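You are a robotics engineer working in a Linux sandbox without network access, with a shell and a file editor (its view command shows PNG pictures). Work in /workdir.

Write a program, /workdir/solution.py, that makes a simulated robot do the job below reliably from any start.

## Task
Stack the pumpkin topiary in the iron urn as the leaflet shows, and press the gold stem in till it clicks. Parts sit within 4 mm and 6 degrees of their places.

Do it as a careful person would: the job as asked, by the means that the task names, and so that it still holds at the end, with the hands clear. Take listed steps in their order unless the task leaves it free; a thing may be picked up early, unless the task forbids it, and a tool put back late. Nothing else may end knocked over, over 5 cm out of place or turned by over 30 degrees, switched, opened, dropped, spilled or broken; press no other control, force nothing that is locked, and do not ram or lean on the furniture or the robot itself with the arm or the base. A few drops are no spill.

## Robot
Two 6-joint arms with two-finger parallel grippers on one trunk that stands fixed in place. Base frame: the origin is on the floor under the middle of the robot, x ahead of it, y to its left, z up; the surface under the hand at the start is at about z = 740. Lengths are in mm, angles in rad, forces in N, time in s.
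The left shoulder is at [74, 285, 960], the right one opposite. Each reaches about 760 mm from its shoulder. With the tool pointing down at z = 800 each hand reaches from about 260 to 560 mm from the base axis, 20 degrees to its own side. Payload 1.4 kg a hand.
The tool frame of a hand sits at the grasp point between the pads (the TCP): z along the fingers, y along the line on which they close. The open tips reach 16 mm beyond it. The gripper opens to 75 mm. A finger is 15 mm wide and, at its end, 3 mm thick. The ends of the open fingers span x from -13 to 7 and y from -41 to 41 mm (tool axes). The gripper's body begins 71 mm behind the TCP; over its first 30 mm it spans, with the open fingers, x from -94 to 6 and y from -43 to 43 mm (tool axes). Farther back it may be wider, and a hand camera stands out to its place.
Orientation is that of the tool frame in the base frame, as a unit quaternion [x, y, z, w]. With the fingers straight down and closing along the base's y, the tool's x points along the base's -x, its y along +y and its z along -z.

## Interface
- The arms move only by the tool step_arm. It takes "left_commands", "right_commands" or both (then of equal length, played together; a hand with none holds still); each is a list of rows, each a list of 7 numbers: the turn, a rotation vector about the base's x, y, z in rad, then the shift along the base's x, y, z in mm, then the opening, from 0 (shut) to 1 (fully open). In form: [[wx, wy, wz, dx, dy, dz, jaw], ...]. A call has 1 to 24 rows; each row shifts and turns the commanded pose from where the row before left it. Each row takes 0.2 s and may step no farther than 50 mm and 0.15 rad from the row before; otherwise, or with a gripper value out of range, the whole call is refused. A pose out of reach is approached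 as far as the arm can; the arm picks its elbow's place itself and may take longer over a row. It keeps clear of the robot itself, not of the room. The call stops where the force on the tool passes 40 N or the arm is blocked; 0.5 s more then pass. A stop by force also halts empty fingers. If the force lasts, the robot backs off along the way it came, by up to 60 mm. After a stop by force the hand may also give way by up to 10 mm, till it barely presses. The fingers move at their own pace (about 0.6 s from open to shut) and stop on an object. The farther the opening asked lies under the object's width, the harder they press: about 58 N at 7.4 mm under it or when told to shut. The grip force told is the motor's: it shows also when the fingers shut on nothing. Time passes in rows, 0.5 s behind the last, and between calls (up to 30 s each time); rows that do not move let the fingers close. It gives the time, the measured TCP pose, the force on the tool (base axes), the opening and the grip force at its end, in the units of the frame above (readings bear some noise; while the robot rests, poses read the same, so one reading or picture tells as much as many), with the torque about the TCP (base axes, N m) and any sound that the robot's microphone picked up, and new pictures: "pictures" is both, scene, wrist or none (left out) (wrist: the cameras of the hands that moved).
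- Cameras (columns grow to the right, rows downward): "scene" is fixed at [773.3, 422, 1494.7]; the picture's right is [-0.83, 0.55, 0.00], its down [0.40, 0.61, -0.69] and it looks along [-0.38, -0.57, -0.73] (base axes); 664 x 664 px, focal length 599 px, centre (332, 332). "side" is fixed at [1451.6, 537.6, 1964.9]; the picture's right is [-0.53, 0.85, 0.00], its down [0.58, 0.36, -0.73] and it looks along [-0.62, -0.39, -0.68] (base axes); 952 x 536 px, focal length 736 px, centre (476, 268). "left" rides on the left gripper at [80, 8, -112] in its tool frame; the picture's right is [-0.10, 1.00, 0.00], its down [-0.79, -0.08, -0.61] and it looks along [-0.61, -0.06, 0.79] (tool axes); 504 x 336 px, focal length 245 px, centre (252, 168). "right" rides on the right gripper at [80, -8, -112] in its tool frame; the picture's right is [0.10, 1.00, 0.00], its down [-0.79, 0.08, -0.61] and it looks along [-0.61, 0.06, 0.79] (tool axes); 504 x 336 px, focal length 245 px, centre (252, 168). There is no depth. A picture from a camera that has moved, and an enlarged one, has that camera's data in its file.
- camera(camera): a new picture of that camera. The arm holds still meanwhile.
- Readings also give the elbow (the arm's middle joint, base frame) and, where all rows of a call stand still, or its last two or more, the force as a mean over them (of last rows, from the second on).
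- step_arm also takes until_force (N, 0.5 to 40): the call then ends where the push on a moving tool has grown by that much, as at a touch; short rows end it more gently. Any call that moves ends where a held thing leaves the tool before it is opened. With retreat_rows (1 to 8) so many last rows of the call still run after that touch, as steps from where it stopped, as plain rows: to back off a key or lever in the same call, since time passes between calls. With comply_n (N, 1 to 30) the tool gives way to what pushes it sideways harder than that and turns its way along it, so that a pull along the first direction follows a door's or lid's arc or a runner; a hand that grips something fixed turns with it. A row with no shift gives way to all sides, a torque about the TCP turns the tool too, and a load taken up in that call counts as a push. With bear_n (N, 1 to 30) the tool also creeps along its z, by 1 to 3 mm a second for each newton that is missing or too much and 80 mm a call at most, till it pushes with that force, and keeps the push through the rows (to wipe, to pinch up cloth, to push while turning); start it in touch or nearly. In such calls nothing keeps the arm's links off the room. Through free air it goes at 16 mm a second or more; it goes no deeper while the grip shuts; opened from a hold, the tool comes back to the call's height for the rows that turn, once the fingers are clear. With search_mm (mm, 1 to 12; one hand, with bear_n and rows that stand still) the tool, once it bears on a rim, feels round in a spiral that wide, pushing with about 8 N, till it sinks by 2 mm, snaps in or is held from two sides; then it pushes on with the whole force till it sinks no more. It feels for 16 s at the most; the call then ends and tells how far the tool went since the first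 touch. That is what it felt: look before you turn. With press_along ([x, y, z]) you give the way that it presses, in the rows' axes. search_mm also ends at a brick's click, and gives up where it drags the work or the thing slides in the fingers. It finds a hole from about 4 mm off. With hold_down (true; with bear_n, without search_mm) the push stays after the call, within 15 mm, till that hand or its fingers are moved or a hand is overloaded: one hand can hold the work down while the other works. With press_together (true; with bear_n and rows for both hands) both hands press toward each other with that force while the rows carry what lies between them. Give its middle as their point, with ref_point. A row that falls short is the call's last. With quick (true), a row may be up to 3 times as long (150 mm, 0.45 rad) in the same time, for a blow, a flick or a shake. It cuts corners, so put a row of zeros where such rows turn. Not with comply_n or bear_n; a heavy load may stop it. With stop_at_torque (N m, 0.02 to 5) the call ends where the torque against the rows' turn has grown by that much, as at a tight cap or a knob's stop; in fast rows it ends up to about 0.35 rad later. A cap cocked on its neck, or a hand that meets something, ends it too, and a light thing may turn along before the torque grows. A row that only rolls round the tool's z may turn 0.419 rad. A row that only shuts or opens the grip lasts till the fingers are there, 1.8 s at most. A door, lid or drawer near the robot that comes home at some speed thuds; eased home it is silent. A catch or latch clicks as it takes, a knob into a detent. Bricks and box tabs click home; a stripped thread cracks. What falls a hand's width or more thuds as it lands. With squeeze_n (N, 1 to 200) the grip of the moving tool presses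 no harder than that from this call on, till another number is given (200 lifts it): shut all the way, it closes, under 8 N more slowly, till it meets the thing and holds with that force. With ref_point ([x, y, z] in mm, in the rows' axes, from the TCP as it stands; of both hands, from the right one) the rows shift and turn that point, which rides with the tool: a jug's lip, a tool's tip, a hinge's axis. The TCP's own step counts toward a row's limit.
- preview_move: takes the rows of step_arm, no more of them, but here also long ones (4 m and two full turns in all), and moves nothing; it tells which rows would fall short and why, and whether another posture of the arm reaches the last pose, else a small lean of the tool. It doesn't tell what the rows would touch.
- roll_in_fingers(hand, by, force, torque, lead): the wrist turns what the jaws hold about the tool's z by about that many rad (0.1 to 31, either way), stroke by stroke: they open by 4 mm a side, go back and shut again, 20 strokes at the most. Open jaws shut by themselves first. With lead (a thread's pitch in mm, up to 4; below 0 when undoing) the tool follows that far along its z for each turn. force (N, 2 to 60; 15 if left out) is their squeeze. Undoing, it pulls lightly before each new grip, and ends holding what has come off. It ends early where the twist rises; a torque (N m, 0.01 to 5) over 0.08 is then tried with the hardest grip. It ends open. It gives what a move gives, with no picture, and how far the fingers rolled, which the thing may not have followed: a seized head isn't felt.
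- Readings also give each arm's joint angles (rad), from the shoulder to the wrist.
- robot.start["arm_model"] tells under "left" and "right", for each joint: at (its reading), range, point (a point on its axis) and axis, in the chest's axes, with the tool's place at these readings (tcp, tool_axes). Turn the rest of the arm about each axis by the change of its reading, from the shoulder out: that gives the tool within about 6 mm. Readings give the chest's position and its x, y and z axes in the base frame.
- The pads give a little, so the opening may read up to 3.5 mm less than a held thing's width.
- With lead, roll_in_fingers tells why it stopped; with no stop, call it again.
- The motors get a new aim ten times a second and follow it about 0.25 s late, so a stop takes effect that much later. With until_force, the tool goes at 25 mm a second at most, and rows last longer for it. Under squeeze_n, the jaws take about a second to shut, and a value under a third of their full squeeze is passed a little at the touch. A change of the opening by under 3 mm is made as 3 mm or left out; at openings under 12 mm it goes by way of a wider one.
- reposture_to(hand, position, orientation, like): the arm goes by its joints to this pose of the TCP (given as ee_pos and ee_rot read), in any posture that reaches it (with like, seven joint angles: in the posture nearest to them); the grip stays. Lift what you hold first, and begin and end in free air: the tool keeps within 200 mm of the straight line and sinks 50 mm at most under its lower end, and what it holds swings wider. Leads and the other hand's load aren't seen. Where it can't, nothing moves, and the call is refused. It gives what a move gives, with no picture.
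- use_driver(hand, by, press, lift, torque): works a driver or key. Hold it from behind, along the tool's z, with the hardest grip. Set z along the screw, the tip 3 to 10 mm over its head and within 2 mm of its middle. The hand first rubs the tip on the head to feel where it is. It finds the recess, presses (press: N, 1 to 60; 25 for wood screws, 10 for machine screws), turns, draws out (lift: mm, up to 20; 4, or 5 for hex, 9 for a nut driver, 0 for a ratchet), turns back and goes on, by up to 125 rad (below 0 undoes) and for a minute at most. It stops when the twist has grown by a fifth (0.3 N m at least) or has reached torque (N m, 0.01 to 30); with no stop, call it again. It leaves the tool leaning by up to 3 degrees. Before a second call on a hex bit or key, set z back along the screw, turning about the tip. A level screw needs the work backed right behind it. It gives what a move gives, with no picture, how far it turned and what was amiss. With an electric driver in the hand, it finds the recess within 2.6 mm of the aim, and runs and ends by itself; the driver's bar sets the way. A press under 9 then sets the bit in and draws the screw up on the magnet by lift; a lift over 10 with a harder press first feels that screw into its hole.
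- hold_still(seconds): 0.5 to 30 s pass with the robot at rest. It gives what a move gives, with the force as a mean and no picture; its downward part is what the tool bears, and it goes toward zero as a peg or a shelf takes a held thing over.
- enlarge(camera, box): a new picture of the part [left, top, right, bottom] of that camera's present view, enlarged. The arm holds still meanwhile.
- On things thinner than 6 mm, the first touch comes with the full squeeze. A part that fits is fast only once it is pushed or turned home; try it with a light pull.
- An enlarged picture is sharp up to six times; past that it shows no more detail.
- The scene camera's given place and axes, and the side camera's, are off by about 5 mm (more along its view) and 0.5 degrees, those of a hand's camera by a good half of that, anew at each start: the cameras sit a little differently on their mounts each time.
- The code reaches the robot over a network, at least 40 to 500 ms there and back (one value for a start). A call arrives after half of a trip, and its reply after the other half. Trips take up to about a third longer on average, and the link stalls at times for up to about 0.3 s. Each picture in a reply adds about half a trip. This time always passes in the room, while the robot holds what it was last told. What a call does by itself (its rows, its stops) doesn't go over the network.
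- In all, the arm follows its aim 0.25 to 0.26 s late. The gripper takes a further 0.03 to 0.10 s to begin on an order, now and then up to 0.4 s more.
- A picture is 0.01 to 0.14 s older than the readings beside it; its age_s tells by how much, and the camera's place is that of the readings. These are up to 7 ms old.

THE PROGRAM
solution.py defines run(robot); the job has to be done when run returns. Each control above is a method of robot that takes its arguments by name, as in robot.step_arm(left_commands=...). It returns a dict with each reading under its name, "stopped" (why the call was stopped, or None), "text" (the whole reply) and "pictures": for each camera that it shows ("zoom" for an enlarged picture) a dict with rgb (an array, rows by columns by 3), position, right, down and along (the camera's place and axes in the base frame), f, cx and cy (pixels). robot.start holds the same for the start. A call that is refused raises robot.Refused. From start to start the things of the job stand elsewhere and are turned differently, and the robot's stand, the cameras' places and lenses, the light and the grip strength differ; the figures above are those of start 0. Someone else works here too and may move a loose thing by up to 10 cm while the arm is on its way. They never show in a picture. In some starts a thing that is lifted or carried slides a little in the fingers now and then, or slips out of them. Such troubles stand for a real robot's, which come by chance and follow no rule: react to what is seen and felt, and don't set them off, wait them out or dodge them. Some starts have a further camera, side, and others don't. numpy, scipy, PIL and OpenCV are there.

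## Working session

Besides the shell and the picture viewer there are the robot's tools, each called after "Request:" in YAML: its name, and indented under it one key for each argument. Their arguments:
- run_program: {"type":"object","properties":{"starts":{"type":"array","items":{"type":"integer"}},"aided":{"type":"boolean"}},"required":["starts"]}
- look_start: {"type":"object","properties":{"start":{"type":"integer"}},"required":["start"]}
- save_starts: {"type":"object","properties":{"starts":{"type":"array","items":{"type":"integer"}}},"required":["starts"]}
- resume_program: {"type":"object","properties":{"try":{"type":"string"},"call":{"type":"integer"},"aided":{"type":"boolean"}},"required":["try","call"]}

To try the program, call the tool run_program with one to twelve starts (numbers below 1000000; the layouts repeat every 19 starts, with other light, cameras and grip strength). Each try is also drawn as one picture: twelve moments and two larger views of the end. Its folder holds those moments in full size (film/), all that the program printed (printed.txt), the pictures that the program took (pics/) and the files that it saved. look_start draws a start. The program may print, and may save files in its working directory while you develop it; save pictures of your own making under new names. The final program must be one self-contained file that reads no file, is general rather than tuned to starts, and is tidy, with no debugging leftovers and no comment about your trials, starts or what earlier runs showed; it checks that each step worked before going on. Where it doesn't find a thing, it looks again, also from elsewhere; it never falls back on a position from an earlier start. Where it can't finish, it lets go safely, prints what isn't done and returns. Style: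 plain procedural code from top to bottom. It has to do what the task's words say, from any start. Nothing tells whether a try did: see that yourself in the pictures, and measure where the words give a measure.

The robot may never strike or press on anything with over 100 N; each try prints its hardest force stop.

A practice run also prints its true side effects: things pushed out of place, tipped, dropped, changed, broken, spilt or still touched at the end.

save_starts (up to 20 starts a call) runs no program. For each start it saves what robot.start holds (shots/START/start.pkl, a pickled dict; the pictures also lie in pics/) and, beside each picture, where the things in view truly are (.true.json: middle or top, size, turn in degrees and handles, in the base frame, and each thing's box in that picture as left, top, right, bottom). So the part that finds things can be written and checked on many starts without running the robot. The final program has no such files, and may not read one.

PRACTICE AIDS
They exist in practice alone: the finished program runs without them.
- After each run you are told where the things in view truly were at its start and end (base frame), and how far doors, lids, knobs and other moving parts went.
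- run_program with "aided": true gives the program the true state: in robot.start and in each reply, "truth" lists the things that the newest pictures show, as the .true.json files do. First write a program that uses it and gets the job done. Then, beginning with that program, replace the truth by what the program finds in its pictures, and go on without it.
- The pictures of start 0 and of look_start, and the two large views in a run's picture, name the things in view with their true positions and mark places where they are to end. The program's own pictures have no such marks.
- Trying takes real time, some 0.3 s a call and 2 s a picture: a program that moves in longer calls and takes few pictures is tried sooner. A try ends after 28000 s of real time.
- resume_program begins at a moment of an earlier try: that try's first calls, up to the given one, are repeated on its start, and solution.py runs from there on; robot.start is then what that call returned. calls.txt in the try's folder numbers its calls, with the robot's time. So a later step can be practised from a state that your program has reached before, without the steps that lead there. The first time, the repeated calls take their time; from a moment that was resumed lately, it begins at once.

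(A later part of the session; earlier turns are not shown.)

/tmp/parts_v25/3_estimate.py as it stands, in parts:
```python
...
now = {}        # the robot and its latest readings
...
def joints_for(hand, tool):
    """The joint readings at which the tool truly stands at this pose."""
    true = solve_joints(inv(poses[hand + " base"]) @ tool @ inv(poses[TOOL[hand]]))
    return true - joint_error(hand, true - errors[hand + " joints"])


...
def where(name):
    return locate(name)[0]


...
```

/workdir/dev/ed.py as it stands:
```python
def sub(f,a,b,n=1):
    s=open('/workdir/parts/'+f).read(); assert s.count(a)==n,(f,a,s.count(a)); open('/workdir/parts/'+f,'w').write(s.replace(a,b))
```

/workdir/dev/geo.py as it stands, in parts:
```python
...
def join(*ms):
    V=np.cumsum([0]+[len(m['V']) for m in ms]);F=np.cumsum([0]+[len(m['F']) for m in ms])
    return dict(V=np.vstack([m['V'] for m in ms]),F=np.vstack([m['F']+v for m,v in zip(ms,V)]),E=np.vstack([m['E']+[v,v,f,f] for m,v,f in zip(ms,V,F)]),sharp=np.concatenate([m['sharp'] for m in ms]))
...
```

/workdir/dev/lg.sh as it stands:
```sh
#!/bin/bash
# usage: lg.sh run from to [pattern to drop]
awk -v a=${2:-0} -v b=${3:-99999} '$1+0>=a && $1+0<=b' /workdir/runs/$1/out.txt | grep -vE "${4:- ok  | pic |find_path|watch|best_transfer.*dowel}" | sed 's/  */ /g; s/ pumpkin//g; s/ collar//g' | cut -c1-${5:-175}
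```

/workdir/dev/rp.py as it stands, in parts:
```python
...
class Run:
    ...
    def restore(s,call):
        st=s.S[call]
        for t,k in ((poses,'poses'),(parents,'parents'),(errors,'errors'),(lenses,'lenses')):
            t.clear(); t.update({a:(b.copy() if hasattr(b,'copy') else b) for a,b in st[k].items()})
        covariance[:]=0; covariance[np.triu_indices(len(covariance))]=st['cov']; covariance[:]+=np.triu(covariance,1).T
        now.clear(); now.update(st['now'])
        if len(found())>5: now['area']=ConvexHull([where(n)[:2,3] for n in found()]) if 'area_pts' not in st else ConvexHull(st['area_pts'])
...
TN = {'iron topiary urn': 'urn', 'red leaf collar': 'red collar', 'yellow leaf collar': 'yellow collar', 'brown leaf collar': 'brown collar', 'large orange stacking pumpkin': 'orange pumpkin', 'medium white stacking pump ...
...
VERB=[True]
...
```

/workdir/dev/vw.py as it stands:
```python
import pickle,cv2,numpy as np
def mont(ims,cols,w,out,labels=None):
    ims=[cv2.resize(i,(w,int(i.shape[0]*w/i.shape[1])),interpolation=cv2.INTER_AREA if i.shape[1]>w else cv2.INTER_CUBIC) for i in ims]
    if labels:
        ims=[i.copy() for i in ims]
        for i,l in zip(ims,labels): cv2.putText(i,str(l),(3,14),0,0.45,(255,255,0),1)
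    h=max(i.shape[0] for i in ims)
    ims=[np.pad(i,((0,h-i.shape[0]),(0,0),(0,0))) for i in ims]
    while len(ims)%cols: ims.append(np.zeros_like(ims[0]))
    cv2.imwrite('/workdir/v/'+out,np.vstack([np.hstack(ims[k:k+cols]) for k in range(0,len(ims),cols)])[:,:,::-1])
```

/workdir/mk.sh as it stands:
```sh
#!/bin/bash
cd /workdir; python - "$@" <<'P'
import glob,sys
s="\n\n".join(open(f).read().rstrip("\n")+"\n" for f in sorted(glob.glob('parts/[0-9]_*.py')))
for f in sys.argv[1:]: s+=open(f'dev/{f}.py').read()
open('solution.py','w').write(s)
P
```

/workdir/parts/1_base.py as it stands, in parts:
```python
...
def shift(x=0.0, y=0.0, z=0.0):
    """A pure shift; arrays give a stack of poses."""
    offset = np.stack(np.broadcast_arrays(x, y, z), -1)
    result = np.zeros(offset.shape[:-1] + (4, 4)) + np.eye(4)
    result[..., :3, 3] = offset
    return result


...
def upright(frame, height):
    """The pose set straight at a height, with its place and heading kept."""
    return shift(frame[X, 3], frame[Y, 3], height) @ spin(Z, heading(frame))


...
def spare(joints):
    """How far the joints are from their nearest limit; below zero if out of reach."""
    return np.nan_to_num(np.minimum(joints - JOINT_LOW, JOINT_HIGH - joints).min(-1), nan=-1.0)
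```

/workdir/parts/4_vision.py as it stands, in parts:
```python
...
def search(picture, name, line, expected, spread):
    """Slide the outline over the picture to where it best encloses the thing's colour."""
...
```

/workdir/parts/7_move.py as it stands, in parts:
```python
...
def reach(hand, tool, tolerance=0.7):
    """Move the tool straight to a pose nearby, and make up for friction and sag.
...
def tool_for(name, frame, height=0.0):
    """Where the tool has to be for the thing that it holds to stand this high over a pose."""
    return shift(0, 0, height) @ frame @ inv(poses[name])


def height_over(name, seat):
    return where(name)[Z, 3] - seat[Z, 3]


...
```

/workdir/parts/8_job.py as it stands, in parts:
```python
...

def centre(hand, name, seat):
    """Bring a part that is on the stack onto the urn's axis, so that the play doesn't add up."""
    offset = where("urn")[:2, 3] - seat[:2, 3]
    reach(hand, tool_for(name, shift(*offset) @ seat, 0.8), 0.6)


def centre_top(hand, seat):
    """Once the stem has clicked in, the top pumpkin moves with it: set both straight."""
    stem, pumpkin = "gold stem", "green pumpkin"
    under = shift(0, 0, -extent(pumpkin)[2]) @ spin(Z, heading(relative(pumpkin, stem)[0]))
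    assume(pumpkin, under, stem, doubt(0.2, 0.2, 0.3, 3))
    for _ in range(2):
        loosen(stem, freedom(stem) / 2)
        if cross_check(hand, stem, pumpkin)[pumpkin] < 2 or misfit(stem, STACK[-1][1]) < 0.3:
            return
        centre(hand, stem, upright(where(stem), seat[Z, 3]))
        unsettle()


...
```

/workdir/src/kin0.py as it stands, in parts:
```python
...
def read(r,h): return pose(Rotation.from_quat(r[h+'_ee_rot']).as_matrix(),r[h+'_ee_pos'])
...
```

```bash
cd /workdir && cat > dev/top.py <<'E'
exec(open('/workdir/dev/rp.py').read()); VERB[0]=None
import re
def tr(n):
    T = now.get('truth') or []; T = T['things'] if isinstance(T, dict) else T
    ts=[t for t in T if TN.get(t['name'],t['name'])==n]
    return np.array(ts[0]['centre'][:2]) if ts else None
rows=[]
for run in sorted(sum((glob.glob('/workdir/runs/%s*'%a) for a in sys.argv[1:]),[])):
    run=run.split('/')[-1]; R=Run(run); L=open(f'/workdir/runs/{run}/out.txt').read().split('\n')
    marks=[];last=None;stem=False
    for l in L:
        m=re.search(r' pic (\d+) ',l)
        if m: last=int(m[1])
        if '> add_part gold' in l: stem=True
        if stem and '< line_up' in l: marks=[last]
        if stem and '< centre_top' in l: marks.append(last)
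    marks.append(last)
    if len(marks)!=3: continue
    U=None;o=[]
    for c in sorted(R.S):
        R.restore(c)
        if tr('urn') is not None: U=tr('urn')
        if c in marks:
            g=tr('green pumpkin')
            if g is None: continue
            o.append((g-U, where('green pumpkin')[:2,3]-where('urn')[:2,3], where('urn')[:2,3]-U))
    if len(o)==3:
        rows.append(o); print(run[4:],' | '.join('T%s E%s'%(a.round(1),b.round(1)) for a,b,c in o),'urn shift',(o[2][2]-o[1][2]).round(1))
A=np.array(rows); print('mean true',A[:,:,0].mean(0).round(1).tolist(),'est',A[:,:,1].mean(0).round(1).tolist())
print('rms true',np.sqrt((A[:,:,0]**2).sum(-1).mean(0)),'rms err',np.sqrt(((A[:,:,1]-A[:,:,0])**2).sum(-1).mean(0)))
E
python dev/top.py 020 025 033
```

```text
start57 T[-1.  0.] E[-0.3 -0.6] | T[-1.  1.] E[-0.1  0.5] | T[-1.  0.] E[-0.1  1.5] urn shift [-0.2 -0.1]
start58 T[0. 2.] E[-0.3  0.3] | T[0. 1.] E[0.8 0.5] | T[0. 2.] E[-0.7  0.9] urn shift [ 0.4 -0.2]
start60 T[-1.  0.] E[-0.4  0. ] | T[ 0. -1.] E[ 0.9 -0.9] | T[-1. -1.] E[-0.   0.1] urn shift [ 0.1 -0.8]
start61 T[0. 0.] E[0.2 0.7] | T[0. 2.] E[ 0.  -0.5] | T[-2.  0.] E[-1.4  0.4] urn shift [0.3 0.4]
start63 T[0. 1.] E[0.5 0.1] | T[0. 2.] E[-0.4  2.1] | T[0. 2.] E[-0.2  1.6] urn shift [-0.1 -0.1]
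start66 T[0. 0.] E[0.5 0.2] | T[1. 0.] E[ 0.2 -0. ] | T[0. 0.] E[1.4 0.2] urn shift [-0.8 -0.2]
start67 T[-1.  0.] E[0.4 0. ] | T[-1.  0.] E[-0.6  0.6] | T[-1.  0.] E[-0.4 -0.3] urn shift [-0.5  0.8]
start68 T[1. 0.] E[ 1.1 -1.3] | T[-1.  1.] E[-0.7  1.7] | T[0. 0.] E[-0.2 -0. ] urn shift [ 1.  -2.5]
start71 T[0. 0.] E[0.8 0.9] | T[1. 0.] E[ 0.9 -0.3] | T[0. 0.] E[0.5 0.1] urn shift [ 0.4 -0.2]
start72 T[-1.  0.] E[0.3 0.3] | T[-2. -1.] E[-0.2 -0.2] | T[-2. -1.] E[0.1 0.4] urn shift [-0.3 -0.6]
start73 T[-1.  0.] E[-0.3  0.5] | T[-1.  0.] E[-0.3  0.2] | T[-1.  0.] E[-0.1 -0. ] urn shift [-0.4  0.2]
start74 T[0. 0.] E[ 0.1 -1.2] | T[0. 0.] E[ 0.4 -1.1] | T[ 0. -1.] E[ 0.4 -2.1] urn shift [0.1 2.2]
start76 T[-2.  0.] E[-1.3  0.3] | T[-3. -1.] E[-4.   0.1] | T[-1. -1.] E[ 0.5 -0.6] urn shift [-0.2 -0.2]
start77 T[1. 0.] E[0.8 0.1] | T[0. 0.] E[-1.3  0.3] | T[0. 0.] E[-0.5 -0.4] urn shift [0.7 0.4]
start81 T[-1.  1.] E[0.4 0.1] | T[-1.  1.] E[-1.  -0.9] | T[-2.  1.] E[-1.6  0.2] urn shift [-0.3 -0.3]
start89 T[0. 0.] E[-0.3 -0.2] | T[1. 1.] E[ 0.3 -0.1] | T[1. 1.] E[0.2 0.4] urn shift [-0.8  0.5]
start93 T[0. 0.] E[-0.7  0.9] | T[0. 0.] E[ 0.1 -0.6] | T[0. 0.] E[ 0.8 -0.8] urn shift [-0.9  0.7]
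start100 T[-1.  0.] E[0.1 0.2] | T[-1.  1.] E[0.9 0.3] | T[-2.  1.] E[-0.8  1.8] urn shift [-0.3 -0.8]
start102 T[1. 1.] E[1.3 1.2] | T[-1.  0.] E[-1.2 -1.1] | T[0. 0.] E[-0.8  0.4] urn shift [-0.4 -0. ]
start104 T[0. 1.] E[0.6 0.6] | T[0. 0.] E[0.4 0.2] | T[0. 1.] E[0.  1.1] urn shift [-0.1 -0.8]
start106 T[ 0. -1.] E[-0.  -0.8] | T[ 2. -1.] E[ 0.3 -1. ] | T[ 1. -1.] E[-0.2  0.9] urn shift [ 0.5 -1.2]
start107 T[ 0. -1.] E[ 0.1 -0.7] | T[-1. -1.] E[-1.   0.4] | T[ 0. -1.] E[ 0.3 -0.4] urn shift [0.2 0.3]
start110 T[-1.  0.] E[0.7 0.5] | T[-2.  0.] E[-2. -0.] | T[-2.  0.] E[ 0.1 -0.8] urn shift [-0.8  0.2]
start95 T[0. 0.] E[-0.6 -0.4] | T[-1. -1.] E[ 1.  -0.6] | T[-1. -1.] E[-0.8 -0.4] urn shift [ 0.4 -1.8]
start97 T[ 1. -1.] E[0.1 0.5] | T[ 0. -1.] E[-0.9  5.2] | T[ 2. -2.] E[ 1.5 -0.9] urn shift [-1.   0.7]
start99 T[1. 0.] E[1.  1.2] | T[ 0. -1.] E[ 0.1 -0.5] | T[-1. -1.] E[-0.5  0.3] urn shift [ 0.1 -0.2]
mean true [[-0.2, 0.1], [-0.4, 0.1], [-0.5, -0.1]] est [[0.2, 0.1], [-0.3, 0.2], [-0.1, 0.1]]
rms true [1.04 1.45 1.48] rms err [1.08 1.75 1.27]
```

```bash
cd /workdir && for f in runs/0{12,13,14,20,25,33,34,35}_*/out.txt; do awk -v f=$f '/> add_part/{p=$4" "$5} /DROPPING/{d=$1} /thud|held thing left|- holding/{ if ($1-d>15 && $1-l>20) print f, $1, p, substr($0,8,90); l=$1}' $f; done | sed 's/  */ /g; s/runs.//; s/.out.txt//' | cut -c1-150; ls -d runs/0{12,13,14,20,25,33,34,35}_* | wc -l
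```

```text
012_start2 1176.3 gold stem !! 1056 None ['heard: thud']
012_start8 690.2 gold stem !! 602 None ['heard: thud, thud, thud', 'stops so far: 1']
013_start18 293.1 second dowel !! 219 stopped in row 17 (left hand): the held thing left the tool; the commanded p
013_start4 342.5 white pumpkin !! 279 stopped in row 8 (left hand): the held thing left the tool; the commanded pose
013_start4 643.6 gold stem !! 506 stopped in row 6 (left hand): the held thing left the tool; the commanded pose
014_start44 297.3 yellow collar !! 264 stopped in row 5 (left hand): the held thing left the tool; the commanded po
020_start61 216.4 orange pumpkin !! 140 stopped in row 2 (right hand): the held thing left the tool; the commanded pos
025_start77 275.3 orange pumpkin !! 170 stopped in row 8 (right hand): the held thing left the tool; the commanded pos
025_start84 210.1 orange pumpkin !! 133 stopped in row 8 (right hand): the held thing left the tool; the commanded pos
025_start84 348.5 second dowel !! 228 None ['heard: thud']
025_start84 384.3 second dowel !! 250 None ['heard: thud, thud']
025_start88 191.5 orange pumpkin !! 134 stopped in row 8 (left hand): the held thing left the tool; the commanded pose
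034_start199 180.9 orange pumpkin !! 123 stopped in row 8 (right hand): the held thing left the tool; the commanded p
035_start204 165.7 orange pumpkin !! 127 stopped in row 6 (right hand): the held thing left the tool; the commanded pos
035_start215 331.7 white pumpkin !! 296 stopped in row 6 (right hand): the held thing left the tool; the commanded pos
88
```

```bash
cd /workdir && python - <<'E'
exec(open('dev/ed.py').read())
sub('8_job.py','''def centre(hand, name, seat):
    """Bring a part that is on the stack onto the urn's axis, so that the play doesn't add up."""
    offset = where("urn")[:2, 3] - seat[:2, 3]
    reach(hand, tool_for(name, shift(*offset) @ seat, 0.8), 0.6)
''','''def centre(hand, name, *seats):
    """Bring a part that is on the stack onto the urn's axis, so that the play doesn't add up.

    It is turned as the first of these seats that the arm can reach.
    """
    for seat in seats:
        tool = tool_for(name, shift(*(where("urn") - seat)[:2, 3]) @ seat, 0.8)
        if spare(joints_for(hand, tool)) > 0:
            reach(hand, tool, 0.6)
            return
''')
sub('8_job.py','''        centre(hand, stem, upright(where(stem), seat[Z, 3]))
''','''        centre(hand, stem, upright(where(stem), seat[Z, 3]), seat,
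               shift(0, 0, -height_over(stem, seat)) @ where(stem))
''')
E
dev/lg.sh 035_start205 60 172 " ok  |find_path|watch|misfit|travel" 150 | cut -c1-135 | sed -n '1,200p' | awk '!/ step/ || NR%3==0' | head -70
```

```text
 61.9 pic 30 left [83, 0, 470, 258]
 61.9 - reach left P[ 348.2 -133.2 827.2]/140/127 4 = True miss [ 0.4 0.5 -4.1 0.2 0.3 0.4] 
 65.5 - reach left P[ 357.6 -145.6 804.8]/140/127 2 = True miss [-0. 0.1 1.3 -0.1 -0.1 -0. ] 
 65.5 pic 33 left [156, 52, 340, 174]
 71.0 - reach left P[ 357.5 -145.4 784.8]/140/127 = True miss [ 0.1 -0.3 0.9 -0.2 -0.1 -0.1] 
 73.2 - set_jaw left 0 = None tcp [ 357.3 -145. 783.8] F [0.0, 0.8, -0.4] open 8.7 
 77.3 - reach left P[ 357.3 -145. 803.8]/140/127 1.50 = True miss [-0.1 0.3 -1.1 -0. -0. -0. ] 
 78.9 - reach left P[ 347.9 -132.8 826.2]/140/127 3 = True miss [-2.1 1.1 -1.5 0.4 0.2 0. ] 
 78.9 < pick = True 
 78.9 > insert left middle dowel 79.50
 78.9 > line_up left middle dowel 79.50
 88.3 - reach left P[631.9 102.8 889.8]/140/142 2 = True miss [ 0. 0. 0.3 0. -0.2 0.2] 
 88.3 pic 46 left [0, 0, 504, 336]
 88.3 pic 47 right [161, 10, 330, 123]
 88.3 - cross_check left middle dowel urn = orap:1 midd:2 urnu:2 broc:1 grep:1 
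 92.3 - reach left P[632.4 102.6 880. ]/141/140 1 = True miss [ 0.2 -0.3 1.3 0.3 -0.2 0.1] 
 92.3 pic 50 left [0, 0, 502, 334]
 92.3 pic 51 right [167, 12, 325, 117]
 92.3 - cross_check left middle dowel urn = orap:1 midd:2 urnu:2 broc:1 grep:1 
 92.3 < line_up = P[636.5 100. 819.6]/0/106 [2.1s]
 96.8 - reach left P[632.7 103.4 878.8]/140/140 0.60 = True miss [-0.2 -0. 0.2 0.1 -0.1 0.1] 
 96.8 > lower left middle dowel P[636.5 100. 819.6]/0/106 18.30
 99.2 step [-0.3 -0.1 -2. 0.1 -0. 0.1] F [1.6, -0.9, -0.1] off [-0.3 0.3 18.5 -0. 0.2 -0.1]
 102.9 step [-0.1 0.1 -2. 0.3 0.3 -0.1] F [-1.0, 0.8, 0.3] off [-0.5 -1.3 14.6 -0.3 -0.3 0. ]
 106.7 step [-0.6 0.4 -5. 0.1 0.3 -0. ] F [-1.2, 0.2, 3.4] off [ 0.9 -0.7 14.6 -0.2 -0.6 -0. ]
 107.9 < lower = None off [ 0.9 -0.8 16.1 -0.4 -0.6 0. ] 
 109.4 - reach left P[633.1 102.8 887.2]/139/140 3 = True miss [ 0.2 -0.6 4.5 -0. -0.4 0. ] 
 109.4 > line_up left middle dowel 79.50
 114.1 - reach left P[632.7 103.4 889.3]/140/140 2 = True miss [ 0.3 1.2 -0.5 -0.1 0.1 0.2] 
 114.1 pic 69 left [0, 0, 504, 336]
 114.1 pic 70 right [163, 12, 329, 123]
 114.1 - cross_check left middle dowel urn = orap:1 midd:2 urnu:2 broc:1 grep:1 
 120.0 - reach left P[632.5 101.5 880.5]/141/156 1 = True miss [ 0.5 0.8 0. -0.1 0. -0.2] 
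 120.0 pic 74 left [0, 0, 504, 336]
 120.0 pic 75 right [166, 13, 325, 118]
 120.0 - cross_check left middle dowel urn = orap:1 midd:2 urnu:2 broc:1 grep:1 
 120.0 < line_up = P[636.9 99.8 819.6]/0/126 
 123.5 - reach left P[632. 101.7 879.1]/141/158 0.60 = True miss [ 0.2 -0.3 0.5 0.3 0.2 -0. ] 
 123.5 > lower left middle dowel P[636.9 99.8 819.6]/0/126 18.30
 127.1 step [ 0.3 0.5 -2. -0.2 0.1 -0.2] F [-2.1, 0.1, -1.0] off [-0.1 -1.1 21.5 -0.3 -0.1 0. ]
 130.8 step [-0. 0.5 -2. -0. -0. 0. ] F [0.9, 0.1, -0.1] off [ 0.3 -0. 18.1 0. 0.1 -0. ]
 134.5 step [-0.3 0.2 -5. 0.1 0.1 0. ] F [0.9, 0.2, 5.2] off [ 0.8 -0.6 14.6 -0.1 -0.2 -0.1]
 137.2 < lower = None off [ 0.9 -0.2 15.5 -0.3 -0.8 0. ] 
 139.9 - reach left P[632.4 101.6 887.5]/140/158 3 = True miss [-0.1 -0.1 0.2 -0. 0.1 -0.3] 
 139.9 > line_up left middle dowel 79.50
 139.9 - reach left P[632. 101.7 889.6]/141/158 2 = True miss [-0.5 -0.1 2.3 0.3 0.8 -0.3] 
 139.9 pic 91 left [0, 0, 504, 336]
 139.9 pic 92 right [163, 13, 328, 122]
 139.9 - cross_check left middle dowel urn = orap:1 midd:2 urnu:2 broc:1 grep:1 
 144.3 - reach left P[631.1 101.6 880.1]/140/161 1 = True miss [ 0.5 -0.7 -0.4 0.1 -0. -0.1] 
 144.3 pic 95 left [0, 0, 504, 336]
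 144.3 pic 96 right [166, 13, 325, 119]
 144.3 - cross_check left middle dowel urn = orap:1 midd:2 urnu:2 broc:1 grep:1 
 144.3 < line_up = P[637.1 99.7 819.6]/0/126 
 150.1 - reach left P[631.3 101.3 879. ]/140/163 0.60 = True miss [-0.2 -0.4 0.3 0. 0.1 -0.3] 
 150.1 > lower left middle dowel P[637.1 99.7 819.6]/0/126 18.30
 152.6 step [ 0.2 1. -2. -0.2 0. 0.1] F [-1.7, -0.4, 0.1] off [ 0.3 0.9 19.9 -0.2 0.2 -0.1]
 156.5 step [-0.1 0. -5. 0. 0.1 0. ] F [4.6, -0.6, -0.4] off [ 0.3 0.6 12.5 -0.1 -0.2 0. ]
 158.9 < lower = None off [-0.9 -0.4 0.5 0.2 0.1 -0.1] 
 158.9 > centre left middle dowel P[637.1 99.7 819.6]/0/126
 161.1 - reach left P[630.9 101.2 858. ]/140/163 0.60 = True miss [-0.1 -0.5 0.1 0. -0. -0. ] 
 161.1 < centre = None 
 162.9 - set_jaw left 27.80 = None tcp [630.9 101.3 857.8] F [-1.0, 0.2, 0.1] open 27.8 
 166.1 - reach left P[616. 105.9 900. ]/140/163 3 = True miss [ 1.2 -0.5 0. 0.1 -0.3 0. ] 
 166.1 < insert = True [5.3s]
 166.1 pic 113 left [169, 40, 329, 147]
 166.1 pic 114 right [211, 60, 295, 116]
 166.1 - cross_check left middle dowel = midd:2 urnu:2 broc:1 
 171.0 < add_part = True [7.1s]
 171.0 > add_part red 98
```

```bash
cd /workdir && ./mk.sh && awk 'length>100' solution.py; python -m pyflakes solution.py 2>&1 | head; python - <<'E'
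import ast,re
s=open('/workdir/solution.py').read(); t=ast.parse(s)
names=[n.name for n in t.body if isinstance(n,ast.FunctionDef)]+[x.id for n in t.body if isinstance(n,ast.Assign) for y in n.targets for x in ast.walk(y) if isinstance(x,ast.Name)]
print([n for n in names if len(re.findall(r'\b'+n+r'\b',s))<2]); print(len(s.split('\n')))
print([l for l in s.split('\n') if re.search(r'open\(|pickle|truth|start ?[0-9]|trial|debug',l)])
E
cp solution.py dev/final_a.py
```

```text
python3.13: No module named pyflakes
[]
1897
[]
```

Request:
run_program:
  starts: [304,1217,2530,3843,5156,6469,7782,9095,10408,11721,13034,14347]

```text
start 304: the program ran to its end; ended at 584 s after 451 calls; force stops 0; side effects: none; picture: runs/036_start304/film.png
truly, at the start (base frame, mm): iron topiary urn middle [346.0, -91.0, 789.0], turned -66.0 degrees; dowel middle [236.0, -150.0, 769.0], turned -126.0 degrees; red leaf collar middle [522.0, 20.0, 747.0], turned -96.0 degrees; large orange stacking pumpkin middle [398.0, -390.0, 766.0], turned -157.0 degrees; dowel middle [203.0, -195.0, 769.0], turned -126.0 degrees; yellow leaf collar middle [667.0, -90.0, 747.0], turned -159.0 degrees; medium white stacking pumpkin middle [419.0, -184.0, 763.0], turned 116.0 degrees; dowel middle [171.0, -239.0, 769.0], turned -126.0 degrees; brown leaf collar middle [538.0, -263.0, 747.0], turned 68.0 degrees; small green stacking pumpkin middle [254.0, -403.0, 760.0], turned 153.0 degrees; gold stem middle [348.0, -291.0, 748.0], turned 70.0 degrees; dowel holder middle [203.0, -195.0, 751.0], turned -126.0 degrees; stem rest middle [163.0, -417.0, 748.0], turned -135.0 degrees
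truly, at the end (base frame, mm): iron topiary urn middle [346.0, -91.0, 789.0], turned -66.0 degrees; dowel middle [346.0, -91.0, 969.0], turned -156.0 degrees; red leaf collar middle [346.0, -91.0, 845.0], turned -96.0 degrees; large orange stacking pumpkin middle [347.0, -91.0, 878.0], turned -117.0 degrees; dowel middle [346.0, -91.0, 844.0], turned -112.0 degrees; yellow leaf collar middle [346.0, -91.0, 911.0], turned -156.0 degrees; medium white stacking pumpkin middle [346.0, -91.0, 941.0], turned 135.0 degrees; dowel middle [346.0, -91.0, 910.0], turned -153.0 degrees; brown leaf collar middle [345.0, -91.0, 971.0], turned 85.0 degrees; small green stacking pumpkin middle [346.0, -91.0, 998.0], turned -117.0 degrees; gold stem middle [345.0, -92.0, 1031.0], turned -143.0 degrees; dowel holder middle [233.0, -196.0, 751.0], turned -126.0 degrees; stem rest middle [163.0, -417.0, 748.0], turned -135.0 degrees
The topiary is stacked and the stem has clicked in.

start 1217: the program ran to its end; ended at 730 s after 533 calls; force stops 0; side effects: none; picture: runs/036_start1217/film.png
truly, at the start (base frame, mm): iron topiary urn middle [424.0, 82.0, 789.0], turned 126.0 degrees; dowel middle [396.0, -149.0, 769.0], turned -75.0 degrees; red leaf collar middle [657.0, 86.0, 747.0], turned 108.0 degrees; large orange stacking pumpkin middle [610.0, -151.0, 766.0], turned -116.0 degrees; dowel middle [410.0, -203.0, 769.0], turned -75.0 degrees; yellow leaf collar middle [559.0, 431.0, 747.0], turned 139.0 degrees; medium white stacking pumpkin middle [543.0, 71.0, 763.0], turned -81.0 degrees; dowel middle [424.0, -256.0, 769.0], turned -75.0 degrees; brown leaf collar middle [476.0, 241.0, 747.0], turned 49.0 degrees; small green stacking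 pumpkin middle [502.0, -91.0, 760.0], turned 175.0 degrees; gold stem middle [565.0, -29.0, 748.0], turned 161.0 degrees; dowel holder middle [410.0, -203.0, 751.0], turned -75.0 degrees; stem rest middle [510.0, -280.0, 748.0], turned -90.0 degrees
truly, at the end (base frame, mm): iron topiary urn middle [424.0, 82.0, 789.0], turned 126.0 degrees; dowel middle [424.0, 83.0, 969.0], turned -73.0 degrees; red leaf collar middle [425.0, 83.0, 845.0], turned 128.0 degrees; large orange stacking pumpkin middle [425.0, 83.0, 878.0], turned -87.0 degrees; dowel middle [424.0, 83.0, 844.0], turned -76.0 degrees; yellow leaf collar middle [424.0, 82.0, 911.0], turned 127.0 degrees; medium white stacking pumpkin middle [424.0, 83.0, 941.0], turned -89.0 degrees; dowel middle [425.0, 83.0, 909.0], turned -77.0 degrees; brown leaf collar middle [424.0, 83.0, 971.0], turned 7.0 degrees; small green stacking pumpkin middle [423.0, 82.0, 998.0], turned 163.0 degrees; gold stem middle [422.0, 84.0, 1031.0], turned 131.0 degrees; dowel holder middle [405.0, -203.0, 751.0], turned -75.0 degrees; stem rest middle [510.0, -280.0, 748.0], turned -90.0 degrees
The topiary is stacked and the stem has clicked in.

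start 2530: the program ran to its end; ended at 671 s after 557 calls; force stops 0; side effects: none; picture: runs/036_start2530/film.png
truly, at the start (base frame, mm): iron topiary urn middle [632.0, 3.0, 789.0], turned -2.0 degrees; dowel middle [394.0, -146.0, 769.0], turned -90.0 degrees; red leaf collar middle [453.0, 37.0, 747.0], turned -3.0 degrees; large orange stacking pumpkin middle [497.0, -224.0, 766.0], turned -82.0 degrees; dowel middle [394.0, -201.0, 769.0], turned -90.0 degrees; yellow leaf collar middle [580.0, 405.0, 747.0], turned 34.0 degrees; medium white stacking pumpkin middle [448.0, -67.0, 763.0], turned -167.0 degrees; dowel middle [394.0, -256.0, 769.0], turned -90.0 degrees; brown leaf collar middle [541.0, 243.0, 747.0], turned 15.0 degrees; small green stacking pumpkin middle [530.0, -93.0, 760.0], turned -4.0 degrees; gold stem middle [609.0, -240.0, 748.0], turned 162.0 degrees; dowel holder middle [394.0, -201.0, 751.0], turned -90.0 degrees; stem rest middle [510.0, -330.0, 748.0], turned -90.0 degrees
truly, at the end (base frame, mm): iron topiary urn middle [632.0, 3.0, 789.0], turned -2.0 degrees; dowel middle [631.0, 4.0, 969.0], turned -60.0 degrees; red leaf collar middle [632.0, 4.0, 845.0], turned -3.0 degrees; large orange stacking pumpkin middle [632.0, 4.0, 878.0], turned -71.0 degrees; dowel middle [632.0, 3.0, 844.0], turned -81.0 degrees; yellow leaf collar middle [632.0, 4.0, 911.0], turned -3.0 degrees; medium white stacking pumpkin middle [631.0, 4.0, 941.0], turned -146.0 degrees; dowel middle [632.0, 4.0, 910.0], turned -82.0 degrees; brown leaf collar middle [631.0, 4.0, 971.0], turned -2.0 degrees; small green stacking pumpkin middle [631.0, 4.0, 998.0], turned -3.0 degrees; gold stem middle [629.0,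 4.0, 1031.0], turned -177.0 degrees; dowel holder middle [394.0, -201.0, 751.0], turned -90.0 degrees; stem rest middle [510.0, -330.0, 748.0], turned -90.0 degrees; topiary leaflet middle [829.0, 16.0, 873.0], turned -88.0 degrees
The topiary is stacked and the stem has clicked in.

start 3843: the program ran to its end; ended at 740 s after 519 calls; force stops 0; side effects: none; picture: runs/036_start3843/film.png
truly, at the start (base frame, mm): iron topiary urn middle [334.0, 111.0, 789.0], turned -118.0 degrees; dowel middle [386.0, -92.0, 769.0], turned -92.0 degrees; red leaf collar middle [384.0, 423.0, 747.0], turned -91.0 degrees; large orange stacking pumpkin middle [508.0, -202.0, 766.0], turned -90.0 degrees; dowel middle [384.0, -147.0, 769.0], turned -92.0 degrees; yellow leaf collar middle [560.0, 423.0, 747.0], turned -47.0 degrees; medium white stacking pumpkin middle [374.0, -20.0, 763.0], turned -83.0 degrees; dowel middle [382.0, -202.0, 769.0], turned -92.0 degrees; brown leaf collar middle [539.0, 237.0, 747.0], turned 178.0 degrees; small green stacking pumpkin middle [565.0, 80.0, 760.0], turned -156.0 degrees; gold stem middle [489.0, -28.0, 748.0], turned 87.0 degrees; stem rest middle [410.0, -280.0, 748.0], turned -90.0 degrees; dowel holder middle [384.0, -147.0, 751.0], turned -92.0 degrees
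truly, at the end (base frame, mm): iron topiary urn middle [334.0, 111.0, 789.0], turned -118.0 degrees; dowel middle [334.0, 111.0, 969.0], turned -98.0 degrees; red leaf collar middle [334.0, 111.0, 845.0], turned -118.0 degrees; large orange stacking pumpkin middle [333.0, 111.0, 878.0], turned -45.0 degrees; dowel middle [334.0, 111.0, 844.0], turned -78.0 degrees; yellow leaf collar middle [333.0, 112.0, 911.0], turned -58.0 degrees; medium white stacking pumpkin middle [335.0, 112.0, 941.0], turned -82.0 degrees; dowel middle [334.0, 112.0, 910.0], turned -77.0 degrees; brown leaf collar middle [334.0, 111.0, 971.0], turned -178.0 degrees; small green stacking pumpkin middle [333.0, 111.0, 998.0], turned -155.0 degrees; gold stem middle [334.0, 113.0, 1031.0], turned 70.0 degrees; dowel holder middle [381.0, -146.0, 751.0], turned -92.0 degrees; stem rest middle [410.0, -280.0, 748.0], turned -90.0 degrees
The topiary is stacked and the stem has clicked in.

start 5156: the program ran to its end; ended at 650 s after 536 calls; force stops 0; side effects: none; picture: runs/036_start5156/film.png
truly, at the start (base frame, mm): iron topiary urn middle [469.0, 87.0, 789.0], turned 150.0 degrees; dowel middle [390.0, -115.0, 769.0], turned -73.0 degrees; red leaf collar middle [593.0, 408.0, 747.0], turned 56.0 degrees; large orange stacking pumpkin middle [577.0, -284.0, 766.0], turned -99.0 degrees; dowel middle [406.0, -168.0, 769.0], turned -73.0 degrees; yellow leaf collar middle [392.0, 431.0, 747.0], turned 160.0 degrees; medium white stacking pumpkin middle [326.0, 18.0, 763.0], turned -53.0 degrees; dowel middle [422.0, -220.0, 769.0], turned -73.0 degrees; brown leaf collar middle [386.0, 285.0, 747.0], turned -35.0 degrees; small green stacking pumpkin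 middle [269.0, -91.0, 760.0], turned -11.0 degrees; gold stem middle [563.0, -77.0, 748.0], turned 5.0 degrees; stem rest middle [410.0, -330.0, 748.0], turned -90.0 degrees; dowel holder middle [406.0, -168.0, 751.0], turned -73.0 degrees
truly, at the end (base frame, mm): iron topiary urn middle [469.0, 87.0, 789.0], turned 150.0 degrees; dowel middle [470.0, 88.0, 969.0], turned -70.0 degrees; red leaf collar middle [470.0, 87.0, 845.0], turned 29.0 degrees; large orange stacking pumpkin middle [469.0, 88.0, 878.0], turned -64.0 degrees; dowel middle [469.0, 87.0, 844.0], turned -73.0 degrees; yellow leaf collar middle [469.0, 87.0, 911.0], turned 150.0 degrees; medium white stacking pumpkin middle [470.0, 88.0, 941.0], turned -30.0 degrees; dowel middle [469.0, 88.0, 910.0], turned -54.0 degrees; brown leaf collar middle [470.0, 87.0, 971.0], turned -31.0 degrees; small green stacking pumpkin middle [469.0, 87.0, 998.0], turned 5.0 degrees; gold stem middle [467.0, 88.0, 1031.0], turned 162.0 degrees; dowel holder middle [404.0, -167.0, 751.0], turned -73.0 degrees; stem rest middle [410.0, -330.0, 748.0], turned -90.0 degrees
The topiary is stacked and the stem has clicked in.

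start 6469: the program ran to its end; ended at 760 s after 520 calls; force stops 0; side effects: none; picture: runs/036_start6469/film.png
truly, at the start (base frame, mm): iron topiary urn middle [377.0, 9.0, 789.0], turned 78.0 degrees; dowel middle [270.0, -110.0, 769.0], turned -115.0 degrees; red leaf collar middle [281.0, 331.0, 747.0], turned -37.0 degrees; large orange stacking pumpkin middle [369.0, -195.0, 766.0], turned -113.0 degrees; dowel middle [246.0, -160.0, 769.0], turned -115.0 degrees; yellow leaf collar middle [508.0, 358.0, 747.0], turned 150.0 degrees; medium white stacking pumpkin middle [537.0, 87.0, 763.0], turned -20.0 degrees; dowel middle [222.0, -210.0, 769.0], turned -115.0 degrees; brown leaf collar middle [267.0, 150.0, 747.0], turned 157.0 degrees; small green stacking pumpkin middle [409.0, 201.0, 760.0], turned -155.0 degrees; gold stem middle [492.0, -59.0, 748.0], turned 167.0 degrees; stem rest middle [360.0, -280.0, 748.0], turned -90.0 degrees; dowel holder middle [246.0, -160.0, 751.0], turned -115.0 degrees
truly, at the end (base frame, mm): iron topiary urn middle [377.0, 9.0, 789.0], turned 78.0 degrees; dowel middle [376.0, 9.0, 969.0], turned -107.0 degrees; red leaf collar middle [377.0, 10.0, 845.0], turned -73.0 degrees; large orange stacking pumpkin middle [377.0, 10.0, 878.0], turned -118.0 degrees; dowel middle [377.0, 9.0, 844.0], turned -113.0 degrees; yellow leaf collar middle [377.0, 10.0, 911.0], turned 107.0 degrees; medium white stacking pumpkin middle [377.0, 9.0, 941.0], turned -11.0 degrees; dowel middle [377.0, 10.0, 910.0], turned -56.0 degrees; brown leaf collar middle [376.0, 9.0, 971.0], turned 108.0 degrees; small green stacking pumpkin middle [376.0, 8.0, 998.0], turned -155.0 degrees; gold stem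 middle [374.0, 9.0, 1031.0], turned 170.0 degrees; dowel holder middle [245.0, -158.0, 751.0], turned -116.0 degrees; stem rest middle [360.0, -280.0, 748.0], turned -90.0 degrees
The topiary is stacked and the stem has clicked in.

start 7782: the program ran to its end; ended at 691 s after 560 calls; force stops 0; side effects: none; picture: runs/036_start7782/film.png
truly, at the start (base frame, mm): iron topiary urn middle [467.0, 272.0, 789.0], turned 143.0 degrees; dowel middle [318.0, -38.0, 769.0], turned -82.0 degrees; red leaf collar middle [367.0, 118.0, 747.0], turned 179.0 degrees; large orange stacking pumpkin middle [535.0, -238.0, 766.0], turned -92.0 degrees; dowel middle [325.0, -93.0, 769.0], turned -82.0 degrees; yellow leaf collar middle [499.0, 449.0, 747.0], turned 134.0 degrees; medium white stacking pumpkin middle [507.0, -129.0, 763.0], turned -59.0 degrees; dowel middle [332.0, -147.0, 769.0], turned -82.0 degrees; brown leaf collar middle [546.0, 55.0, 747.0], turned 118.0 degrees; small green stacking pumpkin middle [418.0, -207.0, 760.0], turned 146.0 degrees; gold stem middle [672.0, -234.0, 748.0], turned -137.0 degrees; dowel holder middle [325.0, -93.0, 751.0], turned -82.0 degrees; stem rest middle [460.0, -280.0, 748.0], turned -90.0 degrees
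truly, at the end (base frame, mm): iron topiary urn middle [467.0, 272.0, 789.0], turned 143.0 degrees; dowel middle [467.0, 273.0, 969.0], turned -78.0 degrees; red leaf collar middle [468.0, 273.0, 845.0], turned -157.0 degrees; large orange stacking pumpkin middle [467.0, 273.0, 878.0], turned -34.0 degrees; dowel middle [467.0, 272.0, 844.0], turned -71.0 degrees; yellow leaf collar middle [467.0, 272.0, 911.0], turned 143.0 degrees; medium white stacking pumpkin middle [467.0, 273.0, 941.0], turned -36.0 degrees; dowel middle [467.0, 272.0, 909.0], turned -71.0 degrees; brown leaf collar middle [467.0, 273.0, 971.0], turned 143.0 degrees; small green stacking pumpkin middle [466.0, 273.0, 998.0], turned -179.0 degrees; gold stem middle [464.0, 274.0, 1031.0], turned 158.0 degrees; dowel holder middle [323.0, -91.0, 751.0], turned -83.0 degrees; stem rest middle [460.0, -280.0, 748.0], turned -90.0 degrees
The topiary is stacked and the stem has clicked in.

start 9095: the program ran to its end; ended at 749 s after 511 calls; force stops 0; side effects: none; picture: runs/036_start9095/film.png
truly, at the start (base frame, mm): iron topiary urn middle [464.0, 65.0, 789.0], turned 163.0 degrees; dowel middle [329.0, -58.0, 769.0], turned -108.0 degrees; red leaf collar middle [334.0, 564.0, 747.0], turned 169.0 degrees; large orange stacking pumpkin middle [543.0, -121.0, 766.0], turned -105.0 degrees; dowel middle [313.0, -110.0, 769.0], turned -108.0 degrees; yellow leaf collar middle [584.0, 567.0, 747.0], turned 153.0 degrees; medium white stacking pumpkin middle [288.0, 208.0, 763.0], turned -127.0 degrees; dowel middle [296.0, -163.0, 769.0], turned -108.0 degrees; brown leaf collar middle [478.0, 227.0, 747.0], turned -104.0 degrees; small green stacking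 pumpkin middle [501.0, 357.0, 760.0], turned 15.0 degrees; gold stem middle [367.0, 103.0, 748.0], turned 159.0 degrees; stem rest middle [410.0, -180.0, 748.0], turned -90.0 degrees; dowel holder middle [313.0, -110.0, 751.0], turned -108.0 degrees
truly, at the end (base frame, mm): iron topiary urn middle [464.0, 65.0, 789.0], turned 163.0 degrees; dowel middle [465.0, 65.0, 969.0], turned -98.0 degrees; red leaf collar middle [465.0, 65.0, 845.0], turned 133.0 degrees; large orange stacking pumpkin middle [466.0, 66.0, 878.0], turned -105.0 degrees; dowel middle [465.0, 65.0, 844.0], turned -105.0 degrees; yellow leaf collar middle [465.0, 65.0, 911.0], turned 132.0 degrees; medium white stacking pumpkin middle [466.0, 65.0, 941.0], turned -109.0 degrees; dowel middle [465.0, 66.0, 909.0], turned -106.0 degrees; brown leaf collar middle [465.0, 65.0, 971.0], turned -107.0 degrees; small green stacking pumpkin middle [464.0, 64.0, 998.0], turned 2.0 degrees; gold stem middle [465.0, 66.0, 1031.0], turned 81.0 degrees; stem rest middle [410.0, -180.0, 748.0], turned -90.0 degrees; dowel holder middle [312.0, -109.0, 751.0], turned -108.0 degrees
The topiary is stacked and the stem has clicked in.

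start 10408: the program ran to its end; ended at 816 s after 549 calls; force stops 0; side effects: none; picture: runs/036_start10408/film.png
truly, at the start (base frame, mm): iron topiary urn middle [640.0, 107.0, 789.0], turned -144.0 degrees; dowel middle [364.0, -89.0, 769.0], turned -88.0 degrees; red leaf collar middle [390.0, 216.0, 747.0], turned -98.0 degrees; large orange stacking pumpkin middle [647.0, -180.0, 766.0], turned -111.0 degrees; dowel middle [365.0, -144.0, 769.0], turned -88.0 degrees; yellow leaf collar middle [561.0, 442.0, 747.0], turned 71.0 degrees; medium white stacking pumpkin middle [390.0, 8.0, 763.0], turned 130.0 degrees; dowel middle [367.0, -199.0, 769.0], turned -88.0 degrees; brown leaf collar middle [621.0, 290.0, 747.0], turned 8.0 degrees; small green stacking pumpkin middle [507.0, 181.0, 760.0], turned 93.0 degrees; gold stem middle [515.0, 16.0, 748.0], turned -167.0 degrees; dowel holder middle [365.0, -144.0, 751.0], turned -88.0 degrees; stem rest middle [510.0, -230.0, 748.0], turned -90.0 degrees
truly, at the end (base frame, mm): iron topiary urn middle [640.0, 107.0, 789.0], turned -144.0 degrees; dowel middle [638.0, 107.0, 969.0], turned -76.0 degrees; red leaf collar middle [640.0, 107.0, 845.0], turned -114.0 degrees; large orange stacking pumpkin middle [640.0, 106.0, 878.0], turned -44.0 degrees; dowel middle [639.0, 107.0, 843.0], turned -79.0 degrees; yellow leaf collar middle [639.0, 106.0, 911.0], turned 7.0 degrees; medium white stacking pumpkin middle [638.0, 108.0, 941.0], turned 144.0 degrees; dowel middle [639.0, 107.0, 910.0], turned -53.0 degrees; brown leaf collar middle [639.0, 107.0, 971.0], turned 8.0 degrees; small green stacking pumpkin middle [639.0, 106.0, 998.0], turned 88.0 degrees; gold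 stem middle [637.0, 108.0, 1031.0], turned 137.0 degrees; dowel holder middle [363.0, -143.0, 751.0], turned -88.0 degrees; stem rest middle [510.0, -230.0, 748.0], turned -90.0 degrees
The topiary is stacked and the stem has clicked in.

start 11721: the program ran to its end; ended at 753 s after 525 calls; force stops 0; side effects: none; picture: runs/036_start11721/film.png
truly, at the start (base frame, mm): iron topiary urn middle [559.0, 27.0, 789.0], turned -79.0 degrees; dowel middle [309.0, -139.0, 769.0], turned -106.0 degrees; red leaf collar middle [484.0, 264.0, 747.0], turned -103.0 degrees; large orange stacking pumpkin middle [483.0, -193.0, 766.0], turned -98.0 degrees; dowel middle [294.0, -191.0, 769.0], turned -106.0 degrees; yellow leaf collar middle [562.0, 480.0, 747.0], turned 176.0 degrees; medium white stacking pumpkin middle [274.0, -9.0, 763.0], turned -167.0 degrees; dowel middle [280.0, -244.0, 769.0], turned -106.0 degrees; brown leaf collar middle [341.0, 100.0, 747.0], turned -167.0 degrees; small green stacking pumpkin middle [422.0, -24.0, 760.0], turned -176.0 degrees; gold stem middle [443.0, 63.0, 748.0], turned -7.0 degrees; stem rest middle [410.0, -280.0, 748.0], turned -90.0 degrees; dowel holder middle [294.0, -191.0, 751.0], turned -106.0 degrees
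truly, at the end (base frame, mm): iron topiary urn middle [559.0, 27.0, 789.0], turned -79.0 degrees; dowel middle [559.0, 29.0, 969.0], turned -79.0 degrees; red leaf collar middle [559.0, 28.0, 845.0], turned -139.0 degrees; large orange stacking pumpkin middle [559.0, 29.0, 878.0], turned -78.0 degrees; dowel middle [559.0, 28.0, 844.0], turned -88.0 degrees; yellow leaf collar middle [560.0, 28.0, 911.0], turned 102.0 degrees; medium white stacking pumpkin middle [559.0, 29.0, 941.0], turned -149.0 degrees; dowel middle [559.0, 28.0, 909.0], turned -73.0 degrees; brown leaf collar middle [558.0, 29.0, 971.0], turned -138.0 degrees; small green stacking pumpkin middle [558.0, 29.0, 998.0], turned -148.0 degrees; gold stem middle [557.0, 31.0, 1031.0], turned 110.0 degrees; dowel holder middle [292.0, -188.0, 751.0], turned -105.0 degrees; stem rest middle [410.0, -280.0, 748.0], turned -90.0 degrees; topiary leaflet middle [777.0, 78.0, 873.0], turned -90.0 degrees
The topiary is stacked and the stem has clicked in.

start 13034: the program ran to its end; ended at 598 s after 482 calls; force stops 0; side effects: none; picture: runs/036_start13034/film.png
truly, at the start (base frame, mm): iron topiary urn middle [346.0, -91.0, 789.0], turned -66.0 degrees; dowel middle [236.0, -150.0, 769.0], turned -126.0 degrees; red leaf collar middle [522.0, 20.0, 747.0], turned -96.0 degrees; large orange stacking pumpkin middle [398.0, -390.0, 766.0], turned -157.0 degrees; dowel middle [203.0, -195.0, 769.0], turned -126.0 degrees; yellow leaf collar middle [667.0, -90.0, 747.0], turned -159.0 degrees; medium white stacking pumpkin middle [419.0, -184.0, 763.0], turned 116.0 degrees; dowel middle [171.0, -239.0, 769.0], turned -126.0 degrees; brown leaf collar middle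 [538.0, -263.0, 747.0], turned 68.0 degrees; small green stacking pumpkin middle [254.0, -403.0, 760.0], turned 153.0 degrees; gold stem middle [348.0, -291.0, 748.0], turned 70.0 degrees; dowel holder middle [203.0, -195.0, 751.0], turned -126.0 degrees; stem rest middle [163.0, -417.0, 748.0], turned -135.0 degrees
truly, at the end (base frame, mm): iron topiary urn middle [346.0, -91.0, 789.0], turned -66.0 degrees; dowel middle [346.0, -90.0, 969.0], turned -158.0 degrees; red leaf collar middle [345.0, -92.0, 845.0], turned -96.0 degrees; large orange stacking pumpkin middle [346.0, -91.0, 878.0], turned -117.0 degrees; dowel middle [346.0, -91.0, 843.0], turned -127.0 degrees; yellow leaf collar middle [346.0, -91.0, 911.0], turned -156.0 degrees; medium white stacking pumpkin middle [346.0, -90.0, 941.0], turned 134.0 degrees; dowel middle [346.0, -91.0, 910.0], turned -154.0 degrees; brown leaf collar middle [345.0, -90.0, 971.0], turned 84.0 degrees; small green stacking pumpkin middle [346.0, -90.0, 998.0], turned -117.0 degrees; gold stem middle [344.0, -90.0, 1031.0], turned -163.0 degrees; dowel holder middle [230.0, -195.0, 751.0], turned -126.0 degrees; stem rest middle [163.0, -417.0, 748.0], turned -135.0 degrees
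The topiary is stacked and the stem has clicked in.

start 14347: the program ran to its end; ended at 589 s after 501 calls; force stops 0; side effects: none; picture: runs/036_start14347/film.png
truly, at the start (base frame, mm): iron topiary urn middle [406.0, 93.0, 789.0], turned 146.0 degrees; dowel middle [423.0, -77.0, 769.0], turned -96.0 degrees; red leaf collar middle [427.0, 260.0, 747.0], turned -177.0 degrees; large orange stacking pumpkin middle [587.0, -74.0, 766.0], turned -82.0 degrees; dowel middle [417.0, -132.0, 769.0], turned -96.0 degrees; yellow leaf collar middle [577.0, 507.0, 747.0], turned 90.0 degrees; medium white stacking pumpkin middle [497.0, -148.0, 763.0], turned 91.0 degrees; dowel middle [412.0, -186.0, 769.0], turned -96.0 degrees; brown leaf collar middle [577.0, 371.0, 747.0], turned -55.0 degrees; small green stacking pumpkin middle [638.0, -160.0, 760.0], turned -108.0 degrees; gold stem middle [455.0, -299.0, 748.0], turned -163.0 degrees; dowel holder middle [417.0, -132.0, 751.0], turned -96.0 degrees; stem rest middle [510.0, -230.0, 748.0], turned -90.0 degrees
truly, at the end (base frame, mm): iron topiary urn middle [406.0, 93.0, 789.0], turned 146.0 degrees; dowel middle [406.0, 93.0, 969.0], turned -94.0 degrees; red leaf collar middle [406.0, 94.0, 845.0], turned 146.0 degrees; large orange stacking pumpkin middle [405.0, 94.0, 878.0], turned -70.0 degrees; dowel middle [406.0, 94.0, 844.0], turned -92.0 degrees; yellow leaf collar middle [405.0, 93.0, 911.0], turned 86.0 degrees; medium white stacking pumpkin middle [406.0, 93.0, 941.0], turned 111.0 degrees; dowel middle [405.0, 93.0, 910.0], turned -96.0 degrees; brown leaf collar middle [405.0, 93.0, 971.0], turned -94.0 degrees; small green stacking pumpkin middle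 [405.0, 93.0, 998.0], turned -103.0 degrees; gold stem middle [404.0, 94.0, 1031.0], turned 149.0 degrees; dowel holder middle [415.0, -132.0, 751.0], turned -96.0 degrees; stem rest middle [510.0, -230.0, 748.0], turned -90.0 degrees
The topiary is stacked and the stem has clicked in.
```

```bash
cd /workdir && cmp solution.py dev/final_a.py && wc -l solution.py && ls -d runs/036_* && for d in runs/036_*; do echo "== $d: $(wc -l < $d/calls.txt) calls; thud/left: $(grep -ic 'thud\|held thing\|left the tool' $d/calls.txt)"; cat $d/printed.txt | head -20; done
```

```text
1896 solution.py
runs/036_start10408
runs/036_start11721
runs/036_start1217
runs/036_start13034
runs/036_start14347
runs/036_start2530
runs/036_start304
runs/036_start3843
runs/036_start5156
runs/036_start6469
runs/036_start7782
runs/036_start9095
== runs/036_start10408: 549 calls; thud/left: 0
The topiary is stacked and the stem has clicked in.
== runs/036_start11721: 525 calls; thud/left: 0
The topiary is stacked and the stem has clicked in.
== runs/036_start1217: 533 calls; thud/left: 0
The topiary is stacked and the stem has clicked in.
== runs/036_start13034: 482 calls; thud/left: 0
The topiary is stacked and the stem has clicked in.
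== runs/036_start14347: 501 calls; thud/left: 0
The topiary is stacked and the stem has clicked in.
== runs/036_start2530: 557 calls; thud/left: 0
The topiary is stacked and the stem has clicked in.
== runs/036_start304: 451 calls; thud/left: 0
The topiary is stacked and the stem has clicked in.
== runs/036_start3843: 519 calls; thud/left: 0
The topiary is stacked and the stem has clicked in.
== runs/036_start5156: 536 calls; thud/left: 0
The topiary is stacked and the stem has clicked in.
== runs/036_start6469: 520 calls; thud/left: 0
The topiary is stacked and the stem has clicked in.
== runs/036_start7782: 560 calls; thud/left: 0
The topiary is stacked and the stem has clicked in.
== runs/036_start9095: 511 calls; thud/left: 0
The topiary is stacked and the stem has clicked in.
```

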